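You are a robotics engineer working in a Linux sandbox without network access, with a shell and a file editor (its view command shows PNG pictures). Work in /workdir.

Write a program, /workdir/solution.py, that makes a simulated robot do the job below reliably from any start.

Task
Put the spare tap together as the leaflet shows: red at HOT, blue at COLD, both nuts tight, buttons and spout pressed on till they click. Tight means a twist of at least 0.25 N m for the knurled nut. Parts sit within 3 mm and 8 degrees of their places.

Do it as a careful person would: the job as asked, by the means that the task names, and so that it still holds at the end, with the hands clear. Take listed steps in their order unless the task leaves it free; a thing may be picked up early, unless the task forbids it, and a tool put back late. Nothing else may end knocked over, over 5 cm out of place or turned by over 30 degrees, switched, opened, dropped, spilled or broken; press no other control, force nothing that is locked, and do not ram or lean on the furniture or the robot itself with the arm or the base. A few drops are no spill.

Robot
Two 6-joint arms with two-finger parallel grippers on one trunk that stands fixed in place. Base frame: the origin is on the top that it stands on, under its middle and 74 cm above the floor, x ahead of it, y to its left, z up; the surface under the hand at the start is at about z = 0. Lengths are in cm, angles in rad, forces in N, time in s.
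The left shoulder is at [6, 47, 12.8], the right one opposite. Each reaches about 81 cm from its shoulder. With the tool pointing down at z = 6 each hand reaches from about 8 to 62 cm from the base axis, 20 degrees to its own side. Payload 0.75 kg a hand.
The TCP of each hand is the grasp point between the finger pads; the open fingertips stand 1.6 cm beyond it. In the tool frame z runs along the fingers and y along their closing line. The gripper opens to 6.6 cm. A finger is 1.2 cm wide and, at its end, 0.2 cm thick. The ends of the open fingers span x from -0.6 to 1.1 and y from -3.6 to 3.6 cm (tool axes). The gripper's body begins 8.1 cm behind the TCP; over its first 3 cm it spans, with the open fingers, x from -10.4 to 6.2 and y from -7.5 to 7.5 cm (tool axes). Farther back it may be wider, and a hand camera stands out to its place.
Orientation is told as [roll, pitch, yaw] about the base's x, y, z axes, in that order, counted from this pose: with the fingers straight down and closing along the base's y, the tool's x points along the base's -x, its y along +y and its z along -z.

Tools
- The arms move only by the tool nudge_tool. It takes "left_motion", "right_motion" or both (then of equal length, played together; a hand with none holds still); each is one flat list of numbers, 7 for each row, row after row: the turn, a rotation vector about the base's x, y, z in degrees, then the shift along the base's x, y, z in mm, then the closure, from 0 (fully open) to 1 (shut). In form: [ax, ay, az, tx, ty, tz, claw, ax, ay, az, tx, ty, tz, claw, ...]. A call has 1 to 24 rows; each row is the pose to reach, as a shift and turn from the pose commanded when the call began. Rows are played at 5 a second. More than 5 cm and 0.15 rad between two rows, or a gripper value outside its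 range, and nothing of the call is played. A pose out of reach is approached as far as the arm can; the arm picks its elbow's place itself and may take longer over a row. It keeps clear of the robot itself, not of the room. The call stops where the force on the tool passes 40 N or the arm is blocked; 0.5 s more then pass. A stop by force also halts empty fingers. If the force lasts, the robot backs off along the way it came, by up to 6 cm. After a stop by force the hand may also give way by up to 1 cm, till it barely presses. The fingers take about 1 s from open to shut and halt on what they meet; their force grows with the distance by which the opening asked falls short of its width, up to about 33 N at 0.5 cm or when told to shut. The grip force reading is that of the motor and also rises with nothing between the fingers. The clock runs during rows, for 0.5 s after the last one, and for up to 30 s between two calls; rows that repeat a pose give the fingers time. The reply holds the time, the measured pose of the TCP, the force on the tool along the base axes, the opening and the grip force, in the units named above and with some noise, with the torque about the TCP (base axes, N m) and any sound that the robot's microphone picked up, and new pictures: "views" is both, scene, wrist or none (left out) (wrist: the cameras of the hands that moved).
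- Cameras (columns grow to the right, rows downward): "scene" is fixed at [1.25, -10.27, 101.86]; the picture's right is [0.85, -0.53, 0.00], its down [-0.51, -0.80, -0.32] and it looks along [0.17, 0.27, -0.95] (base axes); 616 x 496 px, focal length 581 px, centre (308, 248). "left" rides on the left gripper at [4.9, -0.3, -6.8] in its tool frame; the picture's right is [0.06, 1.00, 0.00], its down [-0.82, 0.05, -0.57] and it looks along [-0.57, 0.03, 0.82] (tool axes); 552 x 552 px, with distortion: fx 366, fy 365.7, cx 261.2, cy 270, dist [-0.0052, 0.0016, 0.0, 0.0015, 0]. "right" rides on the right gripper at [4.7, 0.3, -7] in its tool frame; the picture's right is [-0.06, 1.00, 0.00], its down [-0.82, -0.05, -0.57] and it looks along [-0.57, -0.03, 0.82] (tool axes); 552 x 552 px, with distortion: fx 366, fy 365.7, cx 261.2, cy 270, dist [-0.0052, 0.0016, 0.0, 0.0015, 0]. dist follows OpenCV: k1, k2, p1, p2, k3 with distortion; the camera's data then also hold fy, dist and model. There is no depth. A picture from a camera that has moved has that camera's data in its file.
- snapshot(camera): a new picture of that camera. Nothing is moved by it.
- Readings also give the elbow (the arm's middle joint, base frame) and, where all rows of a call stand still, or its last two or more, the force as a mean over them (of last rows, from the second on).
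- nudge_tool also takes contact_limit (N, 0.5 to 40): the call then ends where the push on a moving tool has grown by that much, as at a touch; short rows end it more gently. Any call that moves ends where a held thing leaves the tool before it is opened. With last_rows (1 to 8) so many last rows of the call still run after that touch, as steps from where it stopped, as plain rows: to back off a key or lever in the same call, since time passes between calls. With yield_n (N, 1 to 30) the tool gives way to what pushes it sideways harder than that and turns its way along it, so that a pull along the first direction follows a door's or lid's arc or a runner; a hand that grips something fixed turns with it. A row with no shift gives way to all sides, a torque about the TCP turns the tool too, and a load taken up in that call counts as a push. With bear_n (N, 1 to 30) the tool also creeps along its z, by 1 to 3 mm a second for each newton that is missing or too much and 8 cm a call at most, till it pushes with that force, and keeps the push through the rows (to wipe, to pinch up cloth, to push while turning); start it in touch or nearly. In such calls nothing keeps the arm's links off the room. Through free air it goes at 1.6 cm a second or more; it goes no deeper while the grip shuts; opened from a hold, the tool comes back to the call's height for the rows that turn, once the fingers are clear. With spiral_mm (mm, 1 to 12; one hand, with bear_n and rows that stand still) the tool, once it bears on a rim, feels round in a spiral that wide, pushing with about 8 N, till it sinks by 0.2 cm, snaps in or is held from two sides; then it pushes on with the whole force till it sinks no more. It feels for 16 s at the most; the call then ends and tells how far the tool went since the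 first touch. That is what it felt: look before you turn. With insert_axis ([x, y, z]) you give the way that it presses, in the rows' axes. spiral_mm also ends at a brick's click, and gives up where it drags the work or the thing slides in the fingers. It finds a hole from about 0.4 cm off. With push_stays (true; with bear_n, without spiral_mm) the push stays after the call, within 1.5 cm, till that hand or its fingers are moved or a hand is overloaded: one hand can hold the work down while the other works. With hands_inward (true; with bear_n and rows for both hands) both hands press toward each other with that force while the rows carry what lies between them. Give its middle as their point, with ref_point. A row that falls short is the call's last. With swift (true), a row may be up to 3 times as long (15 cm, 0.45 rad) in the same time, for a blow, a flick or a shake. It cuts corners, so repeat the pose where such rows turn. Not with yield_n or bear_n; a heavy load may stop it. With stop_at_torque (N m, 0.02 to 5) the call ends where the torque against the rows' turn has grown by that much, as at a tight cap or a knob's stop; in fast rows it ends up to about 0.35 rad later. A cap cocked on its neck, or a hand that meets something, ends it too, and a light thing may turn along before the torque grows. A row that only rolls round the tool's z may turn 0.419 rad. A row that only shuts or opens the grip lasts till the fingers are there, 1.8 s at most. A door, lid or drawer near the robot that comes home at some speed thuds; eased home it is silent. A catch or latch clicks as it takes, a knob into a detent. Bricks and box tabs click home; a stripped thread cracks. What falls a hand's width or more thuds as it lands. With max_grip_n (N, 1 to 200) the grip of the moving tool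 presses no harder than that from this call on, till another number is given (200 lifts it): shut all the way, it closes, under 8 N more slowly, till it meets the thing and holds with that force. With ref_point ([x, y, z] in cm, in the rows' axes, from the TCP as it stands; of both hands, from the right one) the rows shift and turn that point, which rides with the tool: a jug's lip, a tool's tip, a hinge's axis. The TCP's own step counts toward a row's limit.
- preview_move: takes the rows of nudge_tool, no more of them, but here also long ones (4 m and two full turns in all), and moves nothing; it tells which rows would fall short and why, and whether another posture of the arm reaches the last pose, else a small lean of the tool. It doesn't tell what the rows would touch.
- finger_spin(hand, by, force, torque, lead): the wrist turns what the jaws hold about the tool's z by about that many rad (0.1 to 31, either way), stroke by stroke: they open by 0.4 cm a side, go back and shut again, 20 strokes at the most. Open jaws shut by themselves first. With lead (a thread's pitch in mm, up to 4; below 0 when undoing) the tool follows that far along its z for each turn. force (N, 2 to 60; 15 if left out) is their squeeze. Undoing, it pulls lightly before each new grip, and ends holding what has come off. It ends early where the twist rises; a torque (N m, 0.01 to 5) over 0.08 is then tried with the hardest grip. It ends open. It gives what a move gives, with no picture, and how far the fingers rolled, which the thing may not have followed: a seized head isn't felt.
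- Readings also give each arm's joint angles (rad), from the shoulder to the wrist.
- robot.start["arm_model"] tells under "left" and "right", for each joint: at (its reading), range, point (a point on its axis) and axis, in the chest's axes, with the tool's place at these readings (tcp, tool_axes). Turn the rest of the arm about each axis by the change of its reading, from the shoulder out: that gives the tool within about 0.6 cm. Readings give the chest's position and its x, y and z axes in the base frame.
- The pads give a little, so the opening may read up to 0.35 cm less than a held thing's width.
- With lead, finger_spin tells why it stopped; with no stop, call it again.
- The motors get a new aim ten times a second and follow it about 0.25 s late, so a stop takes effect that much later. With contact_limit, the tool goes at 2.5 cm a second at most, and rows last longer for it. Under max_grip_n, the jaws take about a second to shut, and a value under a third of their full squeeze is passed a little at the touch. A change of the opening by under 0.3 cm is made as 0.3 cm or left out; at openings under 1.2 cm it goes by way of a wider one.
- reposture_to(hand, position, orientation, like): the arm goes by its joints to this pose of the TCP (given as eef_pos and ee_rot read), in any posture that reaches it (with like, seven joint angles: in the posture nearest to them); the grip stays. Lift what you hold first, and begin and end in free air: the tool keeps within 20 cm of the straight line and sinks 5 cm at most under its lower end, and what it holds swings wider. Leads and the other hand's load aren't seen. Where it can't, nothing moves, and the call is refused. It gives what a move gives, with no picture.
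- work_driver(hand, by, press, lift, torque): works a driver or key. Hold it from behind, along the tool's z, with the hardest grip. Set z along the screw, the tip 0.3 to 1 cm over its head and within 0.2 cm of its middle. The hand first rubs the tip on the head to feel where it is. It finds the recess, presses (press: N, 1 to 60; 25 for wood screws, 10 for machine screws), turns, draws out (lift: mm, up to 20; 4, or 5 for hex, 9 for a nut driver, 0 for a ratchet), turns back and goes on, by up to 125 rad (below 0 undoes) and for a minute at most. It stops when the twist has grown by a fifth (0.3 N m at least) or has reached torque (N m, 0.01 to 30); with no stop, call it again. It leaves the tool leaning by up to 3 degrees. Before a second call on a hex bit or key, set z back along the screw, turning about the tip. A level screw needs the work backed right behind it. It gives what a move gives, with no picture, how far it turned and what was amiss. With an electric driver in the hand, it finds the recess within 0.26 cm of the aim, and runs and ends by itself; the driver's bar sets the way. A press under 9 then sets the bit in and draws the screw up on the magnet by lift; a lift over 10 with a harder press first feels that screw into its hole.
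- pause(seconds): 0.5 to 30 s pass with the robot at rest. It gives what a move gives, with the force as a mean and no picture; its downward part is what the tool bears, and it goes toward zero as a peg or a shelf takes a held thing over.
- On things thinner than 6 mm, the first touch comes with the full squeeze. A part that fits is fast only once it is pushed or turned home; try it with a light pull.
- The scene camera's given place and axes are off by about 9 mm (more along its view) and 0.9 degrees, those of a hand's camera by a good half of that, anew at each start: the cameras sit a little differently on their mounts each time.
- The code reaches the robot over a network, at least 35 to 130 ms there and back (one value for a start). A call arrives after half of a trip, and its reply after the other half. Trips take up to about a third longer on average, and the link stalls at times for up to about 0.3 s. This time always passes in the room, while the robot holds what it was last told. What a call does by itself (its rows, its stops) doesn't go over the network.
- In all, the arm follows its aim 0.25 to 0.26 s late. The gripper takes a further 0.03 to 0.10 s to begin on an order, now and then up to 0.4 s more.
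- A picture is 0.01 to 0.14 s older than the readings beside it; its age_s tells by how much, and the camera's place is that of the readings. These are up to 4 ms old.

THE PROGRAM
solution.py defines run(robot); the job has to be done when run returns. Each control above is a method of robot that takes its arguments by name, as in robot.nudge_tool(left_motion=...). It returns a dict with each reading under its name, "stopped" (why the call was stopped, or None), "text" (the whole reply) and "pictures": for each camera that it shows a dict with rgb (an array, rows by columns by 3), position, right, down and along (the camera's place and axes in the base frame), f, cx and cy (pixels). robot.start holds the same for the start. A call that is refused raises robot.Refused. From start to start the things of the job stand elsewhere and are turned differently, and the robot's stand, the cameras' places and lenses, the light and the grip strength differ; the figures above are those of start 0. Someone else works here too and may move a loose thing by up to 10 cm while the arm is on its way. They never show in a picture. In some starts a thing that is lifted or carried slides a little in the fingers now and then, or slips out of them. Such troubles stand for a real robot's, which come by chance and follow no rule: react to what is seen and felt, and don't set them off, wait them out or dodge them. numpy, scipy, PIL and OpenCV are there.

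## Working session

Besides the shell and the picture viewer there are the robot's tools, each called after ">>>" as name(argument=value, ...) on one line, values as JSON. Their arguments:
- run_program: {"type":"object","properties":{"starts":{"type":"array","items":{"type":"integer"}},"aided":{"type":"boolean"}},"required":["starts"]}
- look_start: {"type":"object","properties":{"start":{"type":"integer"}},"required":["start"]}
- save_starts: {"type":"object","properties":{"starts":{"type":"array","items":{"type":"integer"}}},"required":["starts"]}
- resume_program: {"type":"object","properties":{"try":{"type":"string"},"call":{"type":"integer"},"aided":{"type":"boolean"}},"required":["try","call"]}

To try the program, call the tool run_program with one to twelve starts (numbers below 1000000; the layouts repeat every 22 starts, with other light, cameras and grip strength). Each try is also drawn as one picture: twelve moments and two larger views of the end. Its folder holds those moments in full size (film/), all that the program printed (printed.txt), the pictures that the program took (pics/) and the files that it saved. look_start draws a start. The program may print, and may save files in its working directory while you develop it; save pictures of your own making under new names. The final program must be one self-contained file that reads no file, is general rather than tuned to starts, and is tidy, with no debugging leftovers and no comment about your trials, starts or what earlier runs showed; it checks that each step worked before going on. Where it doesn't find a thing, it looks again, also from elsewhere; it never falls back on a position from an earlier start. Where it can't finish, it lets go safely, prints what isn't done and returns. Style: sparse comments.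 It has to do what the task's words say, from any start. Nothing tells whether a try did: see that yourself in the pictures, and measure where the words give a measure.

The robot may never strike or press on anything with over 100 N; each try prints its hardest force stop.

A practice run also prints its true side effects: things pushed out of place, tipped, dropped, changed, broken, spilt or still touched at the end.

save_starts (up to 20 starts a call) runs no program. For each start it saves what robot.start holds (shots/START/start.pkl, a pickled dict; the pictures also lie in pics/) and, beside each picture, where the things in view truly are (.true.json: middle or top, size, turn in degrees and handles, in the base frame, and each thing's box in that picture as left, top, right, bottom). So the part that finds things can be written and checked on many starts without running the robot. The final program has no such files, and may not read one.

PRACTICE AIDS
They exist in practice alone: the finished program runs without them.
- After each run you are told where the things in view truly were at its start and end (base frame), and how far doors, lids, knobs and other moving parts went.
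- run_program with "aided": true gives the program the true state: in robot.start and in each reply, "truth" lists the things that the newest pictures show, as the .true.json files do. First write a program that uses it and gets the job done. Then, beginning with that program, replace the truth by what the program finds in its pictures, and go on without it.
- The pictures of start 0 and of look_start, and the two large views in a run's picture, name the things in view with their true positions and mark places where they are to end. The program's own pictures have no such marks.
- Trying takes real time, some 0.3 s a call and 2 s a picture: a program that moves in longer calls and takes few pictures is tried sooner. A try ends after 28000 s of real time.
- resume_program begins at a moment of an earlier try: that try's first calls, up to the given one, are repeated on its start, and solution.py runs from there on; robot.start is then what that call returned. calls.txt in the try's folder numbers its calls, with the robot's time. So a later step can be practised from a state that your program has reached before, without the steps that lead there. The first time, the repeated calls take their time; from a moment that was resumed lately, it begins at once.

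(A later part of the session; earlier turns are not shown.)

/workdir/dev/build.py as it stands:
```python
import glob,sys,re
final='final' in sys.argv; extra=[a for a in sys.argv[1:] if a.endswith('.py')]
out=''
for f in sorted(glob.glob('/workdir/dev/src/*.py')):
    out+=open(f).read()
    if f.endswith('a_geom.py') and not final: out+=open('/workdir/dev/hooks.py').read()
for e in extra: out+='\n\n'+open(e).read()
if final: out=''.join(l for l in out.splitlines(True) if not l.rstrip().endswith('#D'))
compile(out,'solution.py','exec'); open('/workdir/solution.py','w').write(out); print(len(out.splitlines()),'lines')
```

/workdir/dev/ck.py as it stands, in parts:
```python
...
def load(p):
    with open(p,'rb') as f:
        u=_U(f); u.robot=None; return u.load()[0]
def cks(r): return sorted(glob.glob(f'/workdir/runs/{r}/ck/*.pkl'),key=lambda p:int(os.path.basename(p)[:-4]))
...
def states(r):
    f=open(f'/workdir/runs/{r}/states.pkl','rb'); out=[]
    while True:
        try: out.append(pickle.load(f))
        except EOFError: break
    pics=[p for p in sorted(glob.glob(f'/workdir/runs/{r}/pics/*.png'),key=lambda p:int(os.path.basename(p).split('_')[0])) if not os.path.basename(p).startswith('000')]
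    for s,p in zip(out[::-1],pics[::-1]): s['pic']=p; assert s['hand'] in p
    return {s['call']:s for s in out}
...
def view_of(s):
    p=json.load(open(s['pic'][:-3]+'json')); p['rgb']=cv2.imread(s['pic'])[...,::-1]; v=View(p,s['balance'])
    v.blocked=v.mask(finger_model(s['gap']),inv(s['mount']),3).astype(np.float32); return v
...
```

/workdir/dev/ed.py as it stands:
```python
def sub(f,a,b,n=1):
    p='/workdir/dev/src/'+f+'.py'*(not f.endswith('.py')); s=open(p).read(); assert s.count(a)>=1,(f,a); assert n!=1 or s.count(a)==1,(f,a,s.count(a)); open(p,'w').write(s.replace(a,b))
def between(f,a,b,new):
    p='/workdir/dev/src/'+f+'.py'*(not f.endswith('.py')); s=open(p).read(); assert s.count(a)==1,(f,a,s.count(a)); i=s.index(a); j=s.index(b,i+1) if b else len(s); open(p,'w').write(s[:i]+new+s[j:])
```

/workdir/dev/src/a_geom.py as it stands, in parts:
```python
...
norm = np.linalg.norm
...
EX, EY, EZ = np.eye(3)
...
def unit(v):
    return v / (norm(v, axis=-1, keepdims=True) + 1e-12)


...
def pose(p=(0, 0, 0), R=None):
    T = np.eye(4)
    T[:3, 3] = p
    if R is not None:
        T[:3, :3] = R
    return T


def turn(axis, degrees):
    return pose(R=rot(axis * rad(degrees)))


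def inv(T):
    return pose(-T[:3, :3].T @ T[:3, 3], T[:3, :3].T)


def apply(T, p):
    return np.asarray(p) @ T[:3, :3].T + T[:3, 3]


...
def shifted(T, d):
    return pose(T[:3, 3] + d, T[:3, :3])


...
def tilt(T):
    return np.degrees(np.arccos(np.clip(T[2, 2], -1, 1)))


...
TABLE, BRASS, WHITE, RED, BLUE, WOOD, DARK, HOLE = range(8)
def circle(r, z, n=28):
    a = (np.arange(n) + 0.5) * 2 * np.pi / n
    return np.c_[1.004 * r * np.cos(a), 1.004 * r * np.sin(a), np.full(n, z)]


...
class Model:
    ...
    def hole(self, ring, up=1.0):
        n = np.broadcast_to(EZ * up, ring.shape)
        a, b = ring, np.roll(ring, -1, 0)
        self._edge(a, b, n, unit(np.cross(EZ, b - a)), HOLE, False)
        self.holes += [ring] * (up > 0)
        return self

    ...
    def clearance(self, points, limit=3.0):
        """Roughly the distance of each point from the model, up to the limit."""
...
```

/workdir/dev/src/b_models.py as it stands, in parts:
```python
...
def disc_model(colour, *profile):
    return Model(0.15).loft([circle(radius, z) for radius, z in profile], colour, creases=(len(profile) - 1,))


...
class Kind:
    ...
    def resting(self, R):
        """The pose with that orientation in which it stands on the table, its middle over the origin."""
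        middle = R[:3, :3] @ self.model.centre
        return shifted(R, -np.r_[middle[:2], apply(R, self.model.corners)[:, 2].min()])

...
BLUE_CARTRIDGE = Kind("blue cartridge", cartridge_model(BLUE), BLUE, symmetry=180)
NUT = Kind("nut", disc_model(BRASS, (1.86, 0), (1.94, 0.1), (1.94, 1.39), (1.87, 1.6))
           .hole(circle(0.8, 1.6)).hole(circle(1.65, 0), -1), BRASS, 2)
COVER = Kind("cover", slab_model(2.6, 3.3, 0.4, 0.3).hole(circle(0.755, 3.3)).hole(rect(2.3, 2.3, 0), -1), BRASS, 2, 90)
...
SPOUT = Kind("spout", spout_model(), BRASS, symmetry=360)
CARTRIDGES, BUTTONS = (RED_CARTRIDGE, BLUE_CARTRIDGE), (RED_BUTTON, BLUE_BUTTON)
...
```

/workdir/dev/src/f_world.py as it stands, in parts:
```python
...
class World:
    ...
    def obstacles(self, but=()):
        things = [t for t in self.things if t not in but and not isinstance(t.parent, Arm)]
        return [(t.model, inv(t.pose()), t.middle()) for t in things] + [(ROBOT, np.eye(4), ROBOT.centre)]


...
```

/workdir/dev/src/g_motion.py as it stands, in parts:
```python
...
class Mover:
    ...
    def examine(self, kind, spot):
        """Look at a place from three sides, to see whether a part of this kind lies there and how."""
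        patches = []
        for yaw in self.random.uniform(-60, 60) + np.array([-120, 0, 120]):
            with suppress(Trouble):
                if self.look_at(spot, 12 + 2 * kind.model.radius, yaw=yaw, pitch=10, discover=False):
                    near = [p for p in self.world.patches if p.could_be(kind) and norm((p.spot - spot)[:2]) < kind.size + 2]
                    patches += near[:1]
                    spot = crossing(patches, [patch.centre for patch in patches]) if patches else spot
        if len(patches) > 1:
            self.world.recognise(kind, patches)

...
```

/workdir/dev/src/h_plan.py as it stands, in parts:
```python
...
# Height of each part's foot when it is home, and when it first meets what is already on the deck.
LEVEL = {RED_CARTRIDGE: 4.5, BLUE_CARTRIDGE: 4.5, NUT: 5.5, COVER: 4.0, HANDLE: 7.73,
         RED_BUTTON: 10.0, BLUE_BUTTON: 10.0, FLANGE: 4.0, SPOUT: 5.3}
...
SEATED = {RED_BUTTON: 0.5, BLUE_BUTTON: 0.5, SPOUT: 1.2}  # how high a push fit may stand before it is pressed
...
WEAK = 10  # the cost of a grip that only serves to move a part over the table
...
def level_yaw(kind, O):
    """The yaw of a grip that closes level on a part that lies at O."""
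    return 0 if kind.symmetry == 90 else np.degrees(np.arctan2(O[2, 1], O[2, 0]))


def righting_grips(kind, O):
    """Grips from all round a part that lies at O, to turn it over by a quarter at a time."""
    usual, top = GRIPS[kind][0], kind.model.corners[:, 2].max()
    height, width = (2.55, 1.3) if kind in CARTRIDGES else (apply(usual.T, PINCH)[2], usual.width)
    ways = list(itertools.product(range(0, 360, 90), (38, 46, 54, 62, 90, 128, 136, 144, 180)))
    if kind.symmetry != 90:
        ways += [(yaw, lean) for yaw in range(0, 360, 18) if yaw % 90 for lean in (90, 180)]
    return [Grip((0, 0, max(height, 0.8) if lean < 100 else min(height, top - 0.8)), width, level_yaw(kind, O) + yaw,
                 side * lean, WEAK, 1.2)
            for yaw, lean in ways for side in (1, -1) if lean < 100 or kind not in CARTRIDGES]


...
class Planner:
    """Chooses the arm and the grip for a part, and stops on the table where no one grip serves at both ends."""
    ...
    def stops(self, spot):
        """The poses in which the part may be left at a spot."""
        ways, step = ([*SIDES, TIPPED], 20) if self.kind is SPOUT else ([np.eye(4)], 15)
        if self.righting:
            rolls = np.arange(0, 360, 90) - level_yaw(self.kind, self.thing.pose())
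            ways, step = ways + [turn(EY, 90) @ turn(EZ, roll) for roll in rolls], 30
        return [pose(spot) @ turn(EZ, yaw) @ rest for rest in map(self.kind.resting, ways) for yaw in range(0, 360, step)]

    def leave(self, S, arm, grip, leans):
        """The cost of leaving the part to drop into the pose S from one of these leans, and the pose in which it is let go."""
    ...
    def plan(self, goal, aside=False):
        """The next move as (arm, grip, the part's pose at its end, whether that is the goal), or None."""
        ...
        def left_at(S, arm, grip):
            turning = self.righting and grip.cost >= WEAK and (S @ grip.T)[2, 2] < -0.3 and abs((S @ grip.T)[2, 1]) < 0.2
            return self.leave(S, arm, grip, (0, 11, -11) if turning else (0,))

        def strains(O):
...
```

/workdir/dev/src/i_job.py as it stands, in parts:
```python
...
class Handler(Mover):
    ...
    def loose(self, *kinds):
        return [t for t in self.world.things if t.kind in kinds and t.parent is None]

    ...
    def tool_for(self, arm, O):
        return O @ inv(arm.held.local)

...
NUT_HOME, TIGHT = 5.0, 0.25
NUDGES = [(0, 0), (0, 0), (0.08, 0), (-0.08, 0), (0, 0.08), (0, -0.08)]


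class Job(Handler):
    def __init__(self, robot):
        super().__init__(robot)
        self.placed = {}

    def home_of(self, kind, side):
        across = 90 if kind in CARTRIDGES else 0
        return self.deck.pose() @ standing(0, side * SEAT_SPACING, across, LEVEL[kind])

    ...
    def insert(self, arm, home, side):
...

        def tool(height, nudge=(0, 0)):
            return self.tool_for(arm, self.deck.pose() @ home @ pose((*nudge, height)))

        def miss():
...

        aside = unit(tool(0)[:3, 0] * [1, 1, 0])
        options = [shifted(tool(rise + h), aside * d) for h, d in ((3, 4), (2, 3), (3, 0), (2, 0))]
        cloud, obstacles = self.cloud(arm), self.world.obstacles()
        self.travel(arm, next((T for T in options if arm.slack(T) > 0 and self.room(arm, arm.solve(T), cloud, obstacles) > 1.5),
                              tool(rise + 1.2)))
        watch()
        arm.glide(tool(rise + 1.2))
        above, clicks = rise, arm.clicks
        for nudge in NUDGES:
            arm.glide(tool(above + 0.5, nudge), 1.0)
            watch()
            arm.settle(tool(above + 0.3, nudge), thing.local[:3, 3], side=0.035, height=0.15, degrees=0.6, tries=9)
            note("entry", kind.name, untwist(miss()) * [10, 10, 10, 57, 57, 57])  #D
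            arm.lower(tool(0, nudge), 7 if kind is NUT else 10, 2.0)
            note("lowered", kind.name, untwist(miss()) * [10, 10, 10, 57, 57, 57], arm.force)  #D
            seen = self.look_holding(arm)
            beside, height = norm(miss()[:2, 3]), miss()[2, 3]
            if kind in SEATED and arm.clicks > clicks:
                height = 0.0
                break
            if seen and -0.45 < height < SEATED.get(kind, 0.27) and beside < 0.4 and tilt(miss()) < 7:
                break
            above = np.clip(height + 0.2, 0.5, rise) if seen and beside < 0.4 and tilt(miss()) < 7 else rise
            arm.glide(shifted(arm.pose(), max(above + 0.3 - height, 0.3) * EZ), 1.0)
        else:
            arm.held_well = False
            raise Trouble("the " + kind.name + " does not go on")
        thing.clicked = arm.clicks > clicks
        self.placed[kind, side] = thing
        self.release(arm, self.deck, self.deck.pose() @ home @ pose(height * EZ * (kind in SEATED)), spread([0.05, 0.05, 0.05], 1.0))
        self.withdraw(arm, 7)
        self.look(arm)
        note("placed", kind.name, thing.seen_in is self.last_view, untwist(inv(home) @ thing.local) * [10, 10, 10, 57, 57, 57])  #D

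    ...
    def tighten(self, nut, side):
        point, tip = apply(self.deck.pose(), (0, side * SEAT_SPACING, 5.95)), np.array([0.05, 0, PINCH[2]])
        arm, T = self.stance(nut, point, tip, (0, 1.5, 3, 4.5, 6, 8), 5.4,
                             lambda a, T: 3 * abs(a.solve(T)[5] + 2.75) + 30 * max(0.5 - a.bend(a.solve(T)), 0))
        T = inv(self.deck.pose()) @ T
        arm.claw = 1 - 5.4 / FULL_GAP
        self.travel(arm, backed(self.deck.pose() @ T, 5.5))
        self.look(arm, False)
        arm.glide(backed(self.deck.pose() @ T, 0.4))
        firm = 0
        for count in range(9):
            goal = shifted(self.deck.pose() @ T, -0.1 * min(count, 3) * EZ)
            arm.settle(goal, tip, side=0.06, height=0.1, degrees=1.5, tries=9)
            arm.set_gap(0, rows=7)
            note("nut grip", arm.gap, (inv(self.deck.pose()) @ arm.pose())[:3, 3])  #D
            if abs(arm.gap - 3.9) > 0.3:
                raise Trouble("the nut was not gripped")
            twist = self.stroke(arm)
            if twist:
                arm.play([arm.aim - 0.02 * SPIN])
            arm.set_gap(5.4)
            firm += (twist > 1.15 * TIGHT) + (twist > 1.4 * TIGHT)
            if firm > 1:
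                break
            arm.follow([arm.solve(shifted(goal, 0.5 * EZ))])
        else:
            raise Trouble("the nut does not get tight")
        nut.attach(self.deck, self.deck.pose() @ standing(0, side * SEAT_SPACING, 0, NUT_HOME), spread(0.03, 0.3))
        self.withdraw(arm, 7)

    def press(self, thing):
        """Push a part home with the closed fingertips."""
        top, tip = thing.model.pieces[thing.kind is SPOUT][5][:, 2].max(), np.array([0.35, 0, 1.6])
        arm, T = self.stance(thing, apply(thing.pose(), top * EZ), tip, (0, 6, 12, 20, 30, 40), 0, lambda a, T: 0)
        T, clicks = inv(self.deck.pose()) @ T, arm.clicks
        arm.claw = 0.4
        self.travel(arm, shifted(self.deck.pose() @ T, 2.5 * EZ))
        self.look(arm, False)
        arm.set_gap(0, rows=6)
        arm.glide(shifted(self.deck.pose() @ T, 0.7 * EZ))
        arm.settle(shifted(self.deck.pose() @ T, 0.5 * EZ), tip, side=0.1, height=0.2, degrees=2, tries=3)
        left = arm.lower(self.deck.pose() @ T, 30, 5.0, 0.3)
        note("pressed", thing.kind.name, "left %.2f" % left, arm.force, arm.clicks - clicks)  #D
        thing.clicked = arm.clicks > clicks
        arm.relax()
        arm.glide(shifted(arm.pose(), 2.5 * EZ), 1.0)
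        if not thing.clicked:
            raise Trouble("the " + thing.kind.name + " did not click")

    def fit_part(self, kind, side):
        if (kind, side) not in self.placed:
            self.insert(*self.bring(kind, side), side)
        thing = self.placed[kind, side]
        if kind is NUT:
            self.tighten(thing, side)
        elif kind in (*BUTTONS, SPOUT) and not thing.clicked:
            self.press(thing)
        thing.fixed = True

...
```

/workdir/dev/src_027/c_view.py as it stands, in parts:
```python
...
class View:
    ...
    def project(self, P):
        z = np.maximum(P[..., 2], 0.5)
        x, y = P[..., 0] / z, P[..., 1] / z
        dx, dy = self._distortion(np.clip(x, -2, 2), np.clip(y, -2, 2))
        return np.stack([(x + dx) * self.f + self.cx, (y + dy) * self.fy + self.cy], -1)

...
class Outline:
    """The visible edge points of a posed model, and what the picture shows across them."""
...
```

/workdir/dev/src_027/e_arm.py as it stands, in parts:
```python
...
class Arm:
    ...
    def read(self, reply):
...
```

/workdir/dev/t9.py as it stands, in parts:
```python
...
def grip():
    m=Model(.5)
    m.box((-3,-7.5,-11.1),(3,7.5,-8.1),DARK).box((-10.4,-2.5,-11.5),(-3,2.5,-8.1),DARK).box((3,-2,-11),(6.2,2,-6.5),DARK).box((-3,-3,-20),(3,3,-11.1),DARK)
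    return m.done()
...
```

```bash
cd /workdir; cat > dev/t37.py <<'E'
exec(open('/workdir/dev/ck.py').read())
ims=[]
for r,c in (('032_start17',362),('032_start17',390),('032_start17',401),('032_start17',448)):
    s=states(r)[c]; v=view_of(s)
    T=[T for n,T,seen,p in s['things'] if p=='Arm'][0]
    im=np.ascontiguousarray((255*(np.clip(v.rgb[...,::-1],0,255)/255.)**.55).astype('uint8'))
    uv=v.project(apply(T,NUT.model.centre)).astype(int); a=uv-100
    z=cv2.resize(im[a[1]:a[1]+200,a[0]:a[0]+200],None,fx=4,fy=4,interpolation=cv2.INTER_CUBIC)
    for p in Outline(v,NUT.model,T,(),1).uv: cv2.circle(z,tuple(((p-a+.5)*4).astype(int).tolist()),1,(0,255,0),-1)
    ims.append(z[::-1,::-1])
cv2.imwrite('/workdir/pics/m1.png',np.vstack([np.hstack(ims[:2]),np.hstack(ims[2:])]))
E
python dev/t37.py
```

```text
(no output)
```

View /workdir/pics/m1.png

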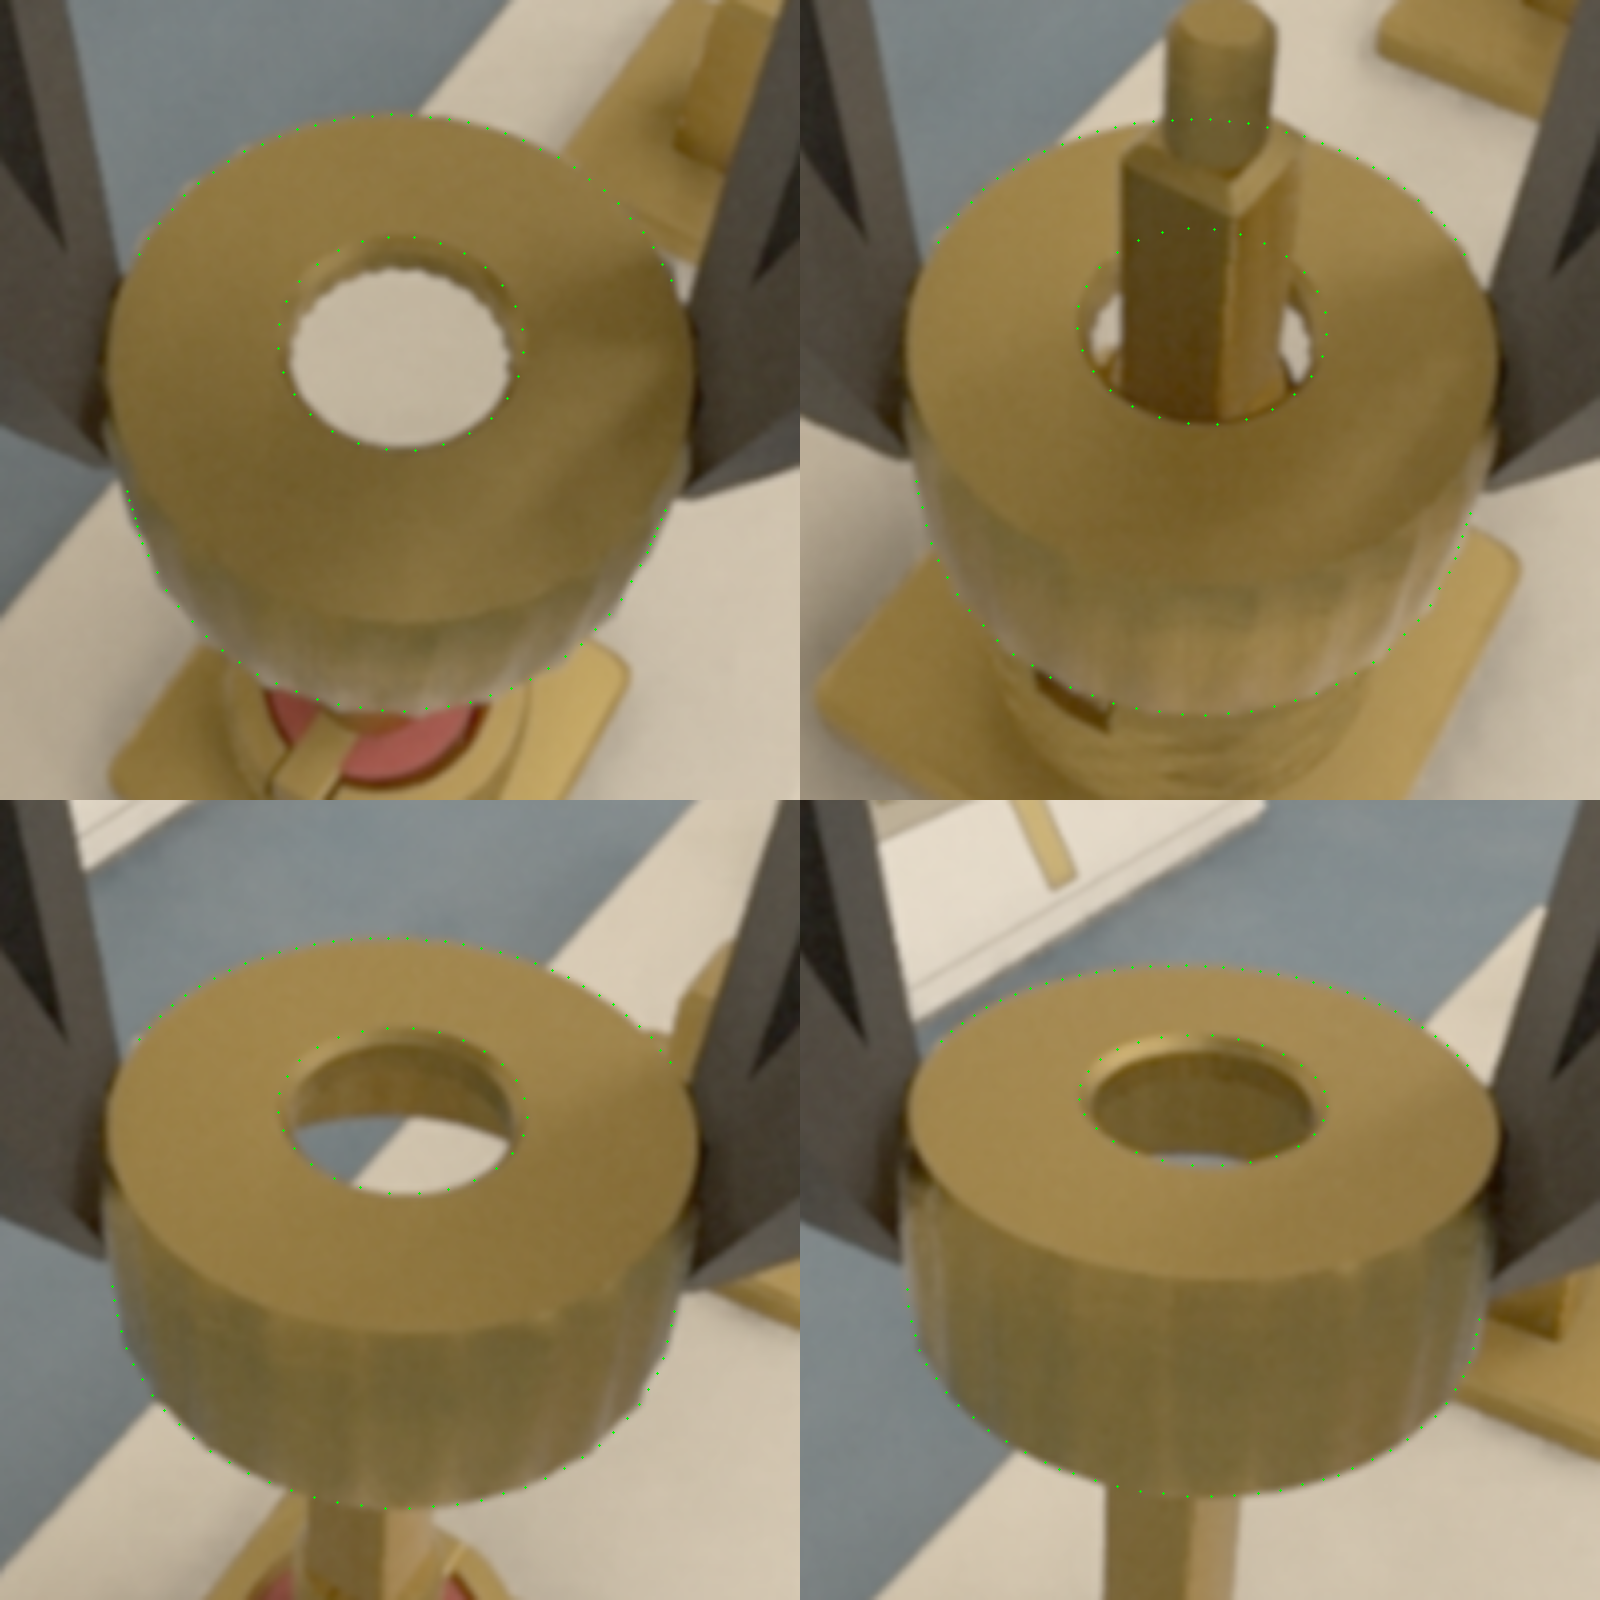

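```bash
cd /workdir; cat > dev/t38.py <<'E'
exec(open('/workdir/dev/ck.py').read())
import collections
N={'nut':'knurled nut','cover':'valve cover','handle':'square handle','flange':'spout flange'}
H={'nut':.8,'cover':1.65,'handle':1.05,'flange':.68,'red button':.59,'blue button':.59,'red cartridge':3.13,'blue cartridge':3.13}
D=collections.defaultdict(list)
for d in sorted(glob.glob('/workdir/runs/%s*'%sys.argv[1])):
    r=os.path.basename(d); S=states(r)
    cs={}
    for s in S.values():
        for t in s['truth'] or []:
            if 'cartridge' in t['name'] and 'stand' not in t['name'] and 7.5<t['centre'][2]<7.75 and t['tilt']==0: cs[t['name']]=np.array(t['centre'][:2])
    if len(cs)<2: continue
    a,b=cs['red cartridge'],cs['blue cartridge']; mid=(a+b)/2; ey=unit(np.r_[a-b,0]); Td=pose(np.r_[mid,0],np.c_[np.cross(ey,EZ),ey,EZ])
    for s in S.values():
        dk=[T for n,T,seen,p in s['things'] if n=='deck']; h=[(n,T) for n,T,seen,p in s['things'] if p=='Arm' and seen and n in H]
        if not h or not dk: continue
        n,T=h[0]; est=apply(inv(dk[0])@T,(0,0,H[n]))
        if min(norm(est[:2]-[0,y]) for y in (-10,0,10))>1: continue
        tr=[apply(inv(Td),t['centre']) for t in s['truth'] if t['name']==N.get(n,n)]
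        if not tr: continue
        tr=min(tr,key=lambda p:norm(p-est))
        if norm(tr-est)>1: continue
        tool=inv(dk[0])@inv(s['mount']); x=unit(tool[:3,0]*[1,1,0]); y=np.cross(x,EZ)
        e=(est-tr)*10; D[n].append((e@x,e@y,e[2],r,s['call']))
for n,v in D.items():
    A=np.array([x[:3] for x in v]); print(n,len(v),'mean',A.mean(0),'median',np.median(A,0),'sd',A.std(0))
    per=collections.defaultdict(list)
    for x in v: per[x[3],x[4]//70].append(x[:3])
    print('    ',' '.join(str(np.mean(p,0).round(1)) for p in per.values()))
E
python dev/t38.py 032
```

```text
red cartridge 11 mean [-0.1   0.3   0.85] median [0.08 0.21 0.92] sd [0.44 0.4  0.62]
     [ 0.4 -0.   1.3] [-0.1  0.7  0.5] [-0.1  0.8  1. ] [-0.1  0.   0.1] [-0.6  0.2  1.7]
blue cartridge 12 mean [-0.35 -0.29  0.97] median [-0.3  -0.3   1.06] sd [0.28 0.47 0.54]
     [-0.5 -0.3  0.9] [-0.4 -0.   1.3] [-0.3 -0.3  0.7] [-0.4  0.   1.5] [-0.5 -0.1  0.1] [ 0.1 -1.4  1.1] [-0.1 -0.9  1.3]
nut 35 mean [1.04 0.18 1.54] median [0.94 0.27 1.65] sd [0.78 0.39 0.43]
     [0.5 0.2 1.6] [0.1 0.3 1.8] [1.5 0.4 1.4] [2.3 0.2 1.4] [0.7 0.1 1.6] [0.4 0.4 1.7] [1.1 0.4 1.8] [ 0.2 -0.2  1.7] [0.1 0.3 1.7] [ 0.5 -0.5  1.5] [ 0.4 -0.1  0.8] [ 0.8 -0.5  1.7] [0.9 0.7 1.2] [1.2 0.9 1.9]
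cover 24 mean [ 0.12 -0.18  0.13] median [ 0.05 -0.19  0.03] sd [0.47 0.53 0.37]
     [ 0.2  0.2 -0.1] [-0.6 -0.5  0.4] [-0.1 -0.2  0. ] [ 0.6 -0.2  0.1] [ 0.6 -0.4 -0.1] [-0.4  0.   0.2] [0.4 0.2 0.4] [-0.6 -0.2  0.3] [-0.1 -0.5 -0.1] [ 0.  -0.4 -0. ] [ 0.3 -0.1 -0.5] [0.3 0.6 0.1] [ 0.2 -1.4  0.5]
handle 23 mean [0.1  0.11 0.65] median [0.11 0.13 0.72] sd [0.42 0.42 0.46]
     [0.6 0.3 0.8] [-0.3 -0.2  0.4] [0.2 0.  0.5] [0.1 0.1 0.7] [0.3 0.1 0.5] [-0.3  0.   0.8] [ 0.5 -0.2  1.4] [-0.2  0.3 -0.2] [-0.1 -0.1  0.7] [0.3 1.  0.7]
red button 10 mean [-0.18  0.2  -0.35] median [-0.2   0.28 -0.23] sd [0.39 0.3  0.36]
     [-0.9  0.6 -0.8] [-0.2  0.3 -1. ] [ 0.1  0.4 -0.4] [ 0.1  0.3 -0.2] [-0.4 -0.1 -0.3] [-0.2 -0.1  0.1]
blue button 13 mean [-0.2   0.2  -0.09] median [-0.17  0.2   0.06] sd [0.62 0.38 0.65]
     [ 0.2 -0.2  0.6] [-0.9  0.3 -0.9] [0.1 0.7 0.1] [0.2 0.4 0.1] [-1.1  0.1 -0.8] [ 0.6  0.7 -0.2] [-0.2  0.5 -0.6]
flange 10 mean [-0.34 -0.01  1.02] median [0.12 0.02 1.21] sd [0.98 0.25 0.53]
     [ 0.3 -0.2  0.4] [-1.4 -0.2  1.5] [-1.3  0.1  1.5] [0.1 0.2 1.2] [0.2 0.4 1.3] [0.1 0.1 1.1] [-1.  -0.2  0.9]
```

```bash
cd /workdir; grep -ho "heard[^']*" runs/0[23]*/log.txt | sed 's/[0-9.]\+/N/g' | sort | uniq -c | sort -rn | head; python dev/dl.py 032_start13 | head -70
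```

```text
    153 heard: snap
      8 heard: thud
      2 heard: pop
== /032_start13 Stopped because the blue cartridge could not be brought into reach. Not done: blue cartridge at COLD, nut at HOT, nut at COLD, cover at HOT, cover at COLD, handle at HOT, handle at COLD, red button at HOT, blue button at COLD, flange, spout

#0 #1
89 blue cartridge chaos: [92 chaos] | 102 blue t105/104 z1.0 e0.7 m7.3 q0.90 flat P(blue r90>90) | 137 blue t105/104 z1.0 e0.6 m7.9 q0.91 flat P(blue l-90>90) | 173 blue t105/104 z1.0 e0.7 m6.8 q0.84 flat P(blue l-90>90) | 210 blue t105/105 z1.0 e0.7 m7.3 q0.87 flat P(blue l-90>90) | 242 blue t106/104 z1.0 e0.8 m6.8 q0.84 flat P(blue l-90>90) | 275 blue t105/105 z1.0 e0.8 m7.2 q0.88 flat P(blue l-90>90) | 308 blue t106/104 z1.0 e0.9 m6.7 q0.86 flat P(blue l-90>90) | 342 blue t105/104 z1.0 e0.9 m6.7 q0.85 flat P(blue l-90>90) | 377 blue t106/105 z1.0 e1.1 m6.9 q0.86 flat P(blue l-90>90) [402 blue cartridge could not be brought into reach] | 410 blue t105/104 z1.0 e1.0 m6.9 q0.85 flat P(blue l-90>90) | 439 blue t106/105 z1.0 e1.1 m6.9 q0.84 flat P(blue l-90>90) | 471 blue t106/104 z1.0 e1.1 m6.9 q0.87 flat P(blue l-90>90) | 510 blue t105/105 z1.0 e1.2 m6.7 q0.83 flat P(blue l-90>90) | 548 blue t105/105 z1.0 e1.2 m7.1 q0.85 flat P(blue l-90>90) | 586 blue t106/104 z1.0 e1.2 m6.9 q0.84 flat P(blue l-90>90) | 620 blue t105/104 z1.0 e1.3 m7.2 q0.86 flat P(blue l-90>90) | 658 blue t106/105 z1.0 e1.2 m6.6 q0.84 flat P(blue l-90>90) | 692 blue t106/104 z1.0 e1.3 m6.6 q0.83 flat P(blue l-90>90) | 732 blue t106/105 z1.0 e1.3 m6.9 q0.84 flat P(blue l-90>90) | 766 blue t105/104 z1.0 e1.3 m7.0 q0.86 flat P(blue l-90>90) | 801 blue t106/104 z1.0 e1.3 m6.8 q0.84 flat P(blue l-90>90) | 840 blue t105/104 z1.0 e1.4 m6.9 q0.85 flat P(blue l-90>90) | 869 blue t105/104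 z1.0 e1.3 m6.6 q0.83 flat P(blue l-90>90) | 905 blue t105/104 z1.0 e1.3 m7.1 q0.86 flat P(blue l-90>90) | 938 blue t106/104 z1.0 e1.4 m6.6 q0.83 flat P(blue l-90>90) | 973 blue t106/104 z1.0 e1.4 m7.0 q0.85 flat P(blue l-90>90) | 1007 blue t106/104 z1.0 e1.4 m7.0 q0.86 flat P(blue l-90>90) | 1041 blue t105/105 z1.0 e1.4 m7.1 q0.86 flat P(blue l-90>90) | 1074 blue t105/104 z0.9 e1.4 m6.9 q0.85 flat P(blue l-90>90) | 1111 blue t105/104 z1.0 e1.4 m6.5 q0.83 flat P(blue l-90>90) | 1145 blue t105/104 z1.0 e1.4 m7.0 q0.85 flat P(blue l-90>90) | 1178 blue t106/104 z1.0 e1.4 m6.5 q0.81 flat P(blue l-90>90) | 1211 blue t106/104 z1.0 e1.4 m6.7 q0.85 flat P(blue l-90>90) | 1243 blue t105/104 z1.0 e1.5 m7.0 q0.85 flat P(blue l-90>90) | 1280 blue t105/104 z1.0 e1.5 m6.9 q0.85 flat P(blue l-90>90) | 1314 blue t105/104 z1.0 e1.5 m6.9 q0.84 flat P(blue l-90>90) | 1350 blue t106/105 z1.0 e1.5 m6.8 q0.83 flat P(blue l-90>90) | 1385 blue t105/104 z0.9 e1.5 m7.1 q0.85 flat P(blue l-90>90) | 1422 blue t106/105 z1.0 e1.5 m6.7 q0.82 flat P(blue l-90>90) | 1461 blue t106/105 z1.0 e1.5 m7.3 q0.86 flat P(blue l-90>90) | 1493 blue t105/105 z1.0 e1.5 m6.2 q0.80 flat P(blue l-90>90) | 1529 blue t106/105 z1.0 e1.5 m6.5 q0.83 flat P(blue l-90>90) | 1565 blue t105/104 z1.0 e1.5 m6.6 q0.84 flat P(blue l-90>90) | 1597 blue t105/105 z1.0 e1.5 m6.8 q0.85 flat P(blue l-90>90) | 1635 blue t106/104 z1.0 e1.6 m6.6 q0.83 flat P(blue l-90>90) | 1672 blue t105/104 z1.0 e1.6 m7.2 q0.85 flat P(blue l-90>90) | 1709 blue t106/104 z1.0 e1.6 m6.9 q0.87 flat P(blue l-90>90) | 1741 blue t105/105 z1.0 e1.6 m6.6 q0.85 flat P(blue l-90>90) | 1772 blue t105/104 z1.0 e1.6 m6.7 q0.86 flat P(blue l-90>90) | 1809 blue t106/105 z1.0 e1.6 m6.9 q0.83 flat P(blue l-90>90) | 1843 blue t106/104 z0.9 e1.6 m6.7 q0.85 flat P(blue l-90>90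) | 1878 blue t106/104 z1.0 e1.7 m6.5 q0.82 flat P(blue l-90>90) | 1916 blue t106/105 z0.9 e1.6 m6.9 q0.86 flat P(blue l-90>90) | 1952 blue t105/104 z1.0 e1.6 m6.9 q0.85 flat P(blue l-90>90) | 1992 blue t105/104 z1.0 e1.6 m6.9 q0.86 flat P(blue l-90>90) | 2024 blue t105/104 z0.9 e1.6 m6.8 q0.85 flat P(blue l-90>90) | 2058 blue t106/104 z1.0 e1.7 m6.7 q0.86 flat P(blue l-90>90) | 2093 blue t105/104 z0.9 e1.6 m6.6 q0.84 flat P(blue l-90>90) | 2125 blue t106/105 z1.0 e1.6 m6.7 q0.85 flat P(blue l-90>90) | 2161 blue t105/104 z1.0 e1.7 m6.9 q0.87 flat P(blue l-90>90) | 2198 blue t105/104 z1.0 e1.6 m6.5 q0.82 flat P(blue l-90>90) | 2236 blue t105/104 z0.9 e1.7 m6.8 q0.86 flat P(blue l-90>90) | 2269 blue t105/104 z0.9 e1.6 m7.2 q0.87 flat P(blue l-90>90) GAVE
```

```bash
cd /workdir; cat > /tmp/e.py <<'E'
exec(open('/workdir/dev/ed.py').read())
sub('b_models','''disc_model(BRASS, (1.86, 0), (1.94, 0.1), (1.94, 1.39), (1.87, 1.6))
           .hole(circle(0.8, 1.6)).hole(circle(1.65, 0), -1)''','''disc_model(BRASS, (1.89, 0), (1.972, 0.1), (1.972, 1.41), (1.9, 1.62))
           .hole(circle(0.813, 1.62)).hole(circle(1.68, 0), -1)''')
sub('h_plan','NUT: 5.5,','NUT: 5.4,')
sub('h_plan','(38, 46, 54, 62, 90, 128, 136, 144, 180)','(38, 46, 54, 62, 70, 90, 128, 136, 144, 180)')
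sub('h_plan','''            rolls = np.arange(0, 360, 90) - level_yaw(self.kind, self.thing.pose())
            ways, step = ways + [turn(EY, 90) @ turn(EZ, roll) for roll in rolls], 30
''','''            O = self.thing.pose()
            lying = turn(EY, tilt(O) if self.kind in CARTRIDGES and tilt(O) > 90 else 90)
            ways, step = ways + [lying @ turn(EZ, roll - level_yaw(self.kind, O)) for roll in range(0, 360, 90)], 30
''')
sub('h_plan','''            turning = self.righting and grip.cost >= WEAK and (S @ grip.T)[2, 2] < -0.3 and abs((S @ grip.T)[2, 1]) < 0.2
            return self.leave(S, arm, grip, (0, 11, -11) if turning else (0,))
''','''            _, across, along = (S @ grip.T)[2, :3]
            turning = self.righting and grip.cost >= WEAK and along < -0.3 and abs(across) < 0.2
            return self.leave(S, arm, grip, (0, 11, -11, 19, -19)[:1 + turning * (4 if tilt(S) < 1 else 2)])
''')
sub('g_motion','yaw=yaw, pitch=10, discover=False','yaw=yaw, pitch=20, discover=False')
# clicks
sub('i_job','''NUDGES = [(0, 0), (0, 0), (0.08, 0), (-0.08, 0), (0, 0.08), (0, -0.08)]
''','''NUDGES = (0, 0, 0.1, -0.1, 0.18, -0.18)  # along the line of sight, where the camera judges worst
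''')
sub('i_job','''        def tool(height, nudge=(0, 0)):
            return self.tool_for(arm, self.deck.pose() @ home @ pose((*nudge, height)))
''','''        def tool(height, nudge=0.0):
            T = self.tool_for(arm, self.deck.pose() @ home @ pose(height * EZ))
            return shifted(T, nudge * unit((T @ arm.mount)[:3, 2] * [1, 1, 0]))
''')
sub('i_job','''        above, clicks = rise, arm.clicks
''','''        above, self.clicks_before = rise, self.clicks()
''')
sub('i_job','''            if kind in SEATED and arm.clicks > clicks:
''','''            if kind in SEATED and self.clicked():
''')
sub('i_job','''        thing.clicked = arm.clicks > clicks
        self.placed''','''        self.placed''')
sub('i_job','''        T, clicks = inv(self.deck.pose()) @ T, arm.clicks
''','''        T = inv(self.deck.pose()) @ T
''')
sub('i_job','''arm.force, arm.clicks - clicks)  #D
        thing.clicked = arm.clicks > clicks
''','''arm.force, self.clicked())  #D
''')
sub('i_job','''        if not thing.clicked:
''','''        if not self.clicked():
''')
sub('i_job','''        elif kind in (*BUTTONS, SPOUT) and not thing.clicked:''','''        elif kind in SEATED and not self.clicked():''')
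sub('i_job','''        self.placed = {}

''','''        self.placed, self.clicks_before = {}, 0

    def clicks(self):
        return sum(arm.clicks for arm in self.arms)

    def clicked(self):
        """Whether the part that was last put on has been heard to snap home."""
        return self.clicks() > self.clicks_before

''')
E
python /tmp/e.py; python dev/build.py; cat > dev/t39.py <<'E'
exec(open('/workdir/dev/ck.py').read())
import time
job=load(cks('032_start13')[1]); th=job.loose(BLUE_CARTRIDGE)[0]
rng=np.random.default_rng(1)
for k in range(10):
    for _ in range(100):
        p=rng.uniform((12,-30,0),(45,30,0))
        if clearance(p[None]+EZ,job.world.obstacles([th]),9)>5.5: break
    R=turn(EY,104.5) if k%2 else turn(EY,99.5)@turn(EZ,90)
    O=pose(p)@turn(EZ,rng.uniform(0,360))@BLUE_CARTRIDGE.resting(R)
    seq=[]
    for m in range(4):
        th.local=O; th.askew=True; t0=time.time()
        pl=Planner(job,th).plan(job.home_of(BLUE_CARTRIDGE,-1))
        if not pl: seq.append(None); break
        seq.append((pl[0].hand[0],pl[1].lean,round(tilt(pl[2])),round(time.time()-t0)))
        if tilt(pl[2])<30: break
        O=pl[2]
    print(p.round(),round(tilt(R)),seq,flush=True)
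E
python dev/t39.py
```

```text
2398 lines
[13. 15.  0.] 99 [('l', 54, 19, 11)]
[16. -6.  0.] 104 [('r', -70, 11, 12)]
[44. 28.  0.] 99 [('l', 54, 19, 11)]
[ 21. -30.   0.] 104 [('r', 90, 104, 12), ('r', 62, 19, 12)]
[17. -1.  0.] 99 [('r', 90, 99, 11), ('r', 54, 11, 12)]
[ 25. -30.   0.] 104 [('r', -70, 11, 11)]
[24. -3.  0.] 99 [('l', 90, 99, 11), ('r', -70, 11, 10)]
[ 13. -12.   0.] 104 [('r', -90, 104, 11), ('r', 54, 11, 9)]
[13. -3.  0.] 99 [None]
[ 25. -29.   0.] 104 [('r', -70, 11, 9)]
```

```bash
cd /workdir; python dev/build.py dev/x_chaos.py
```

```text
2422 lines
```

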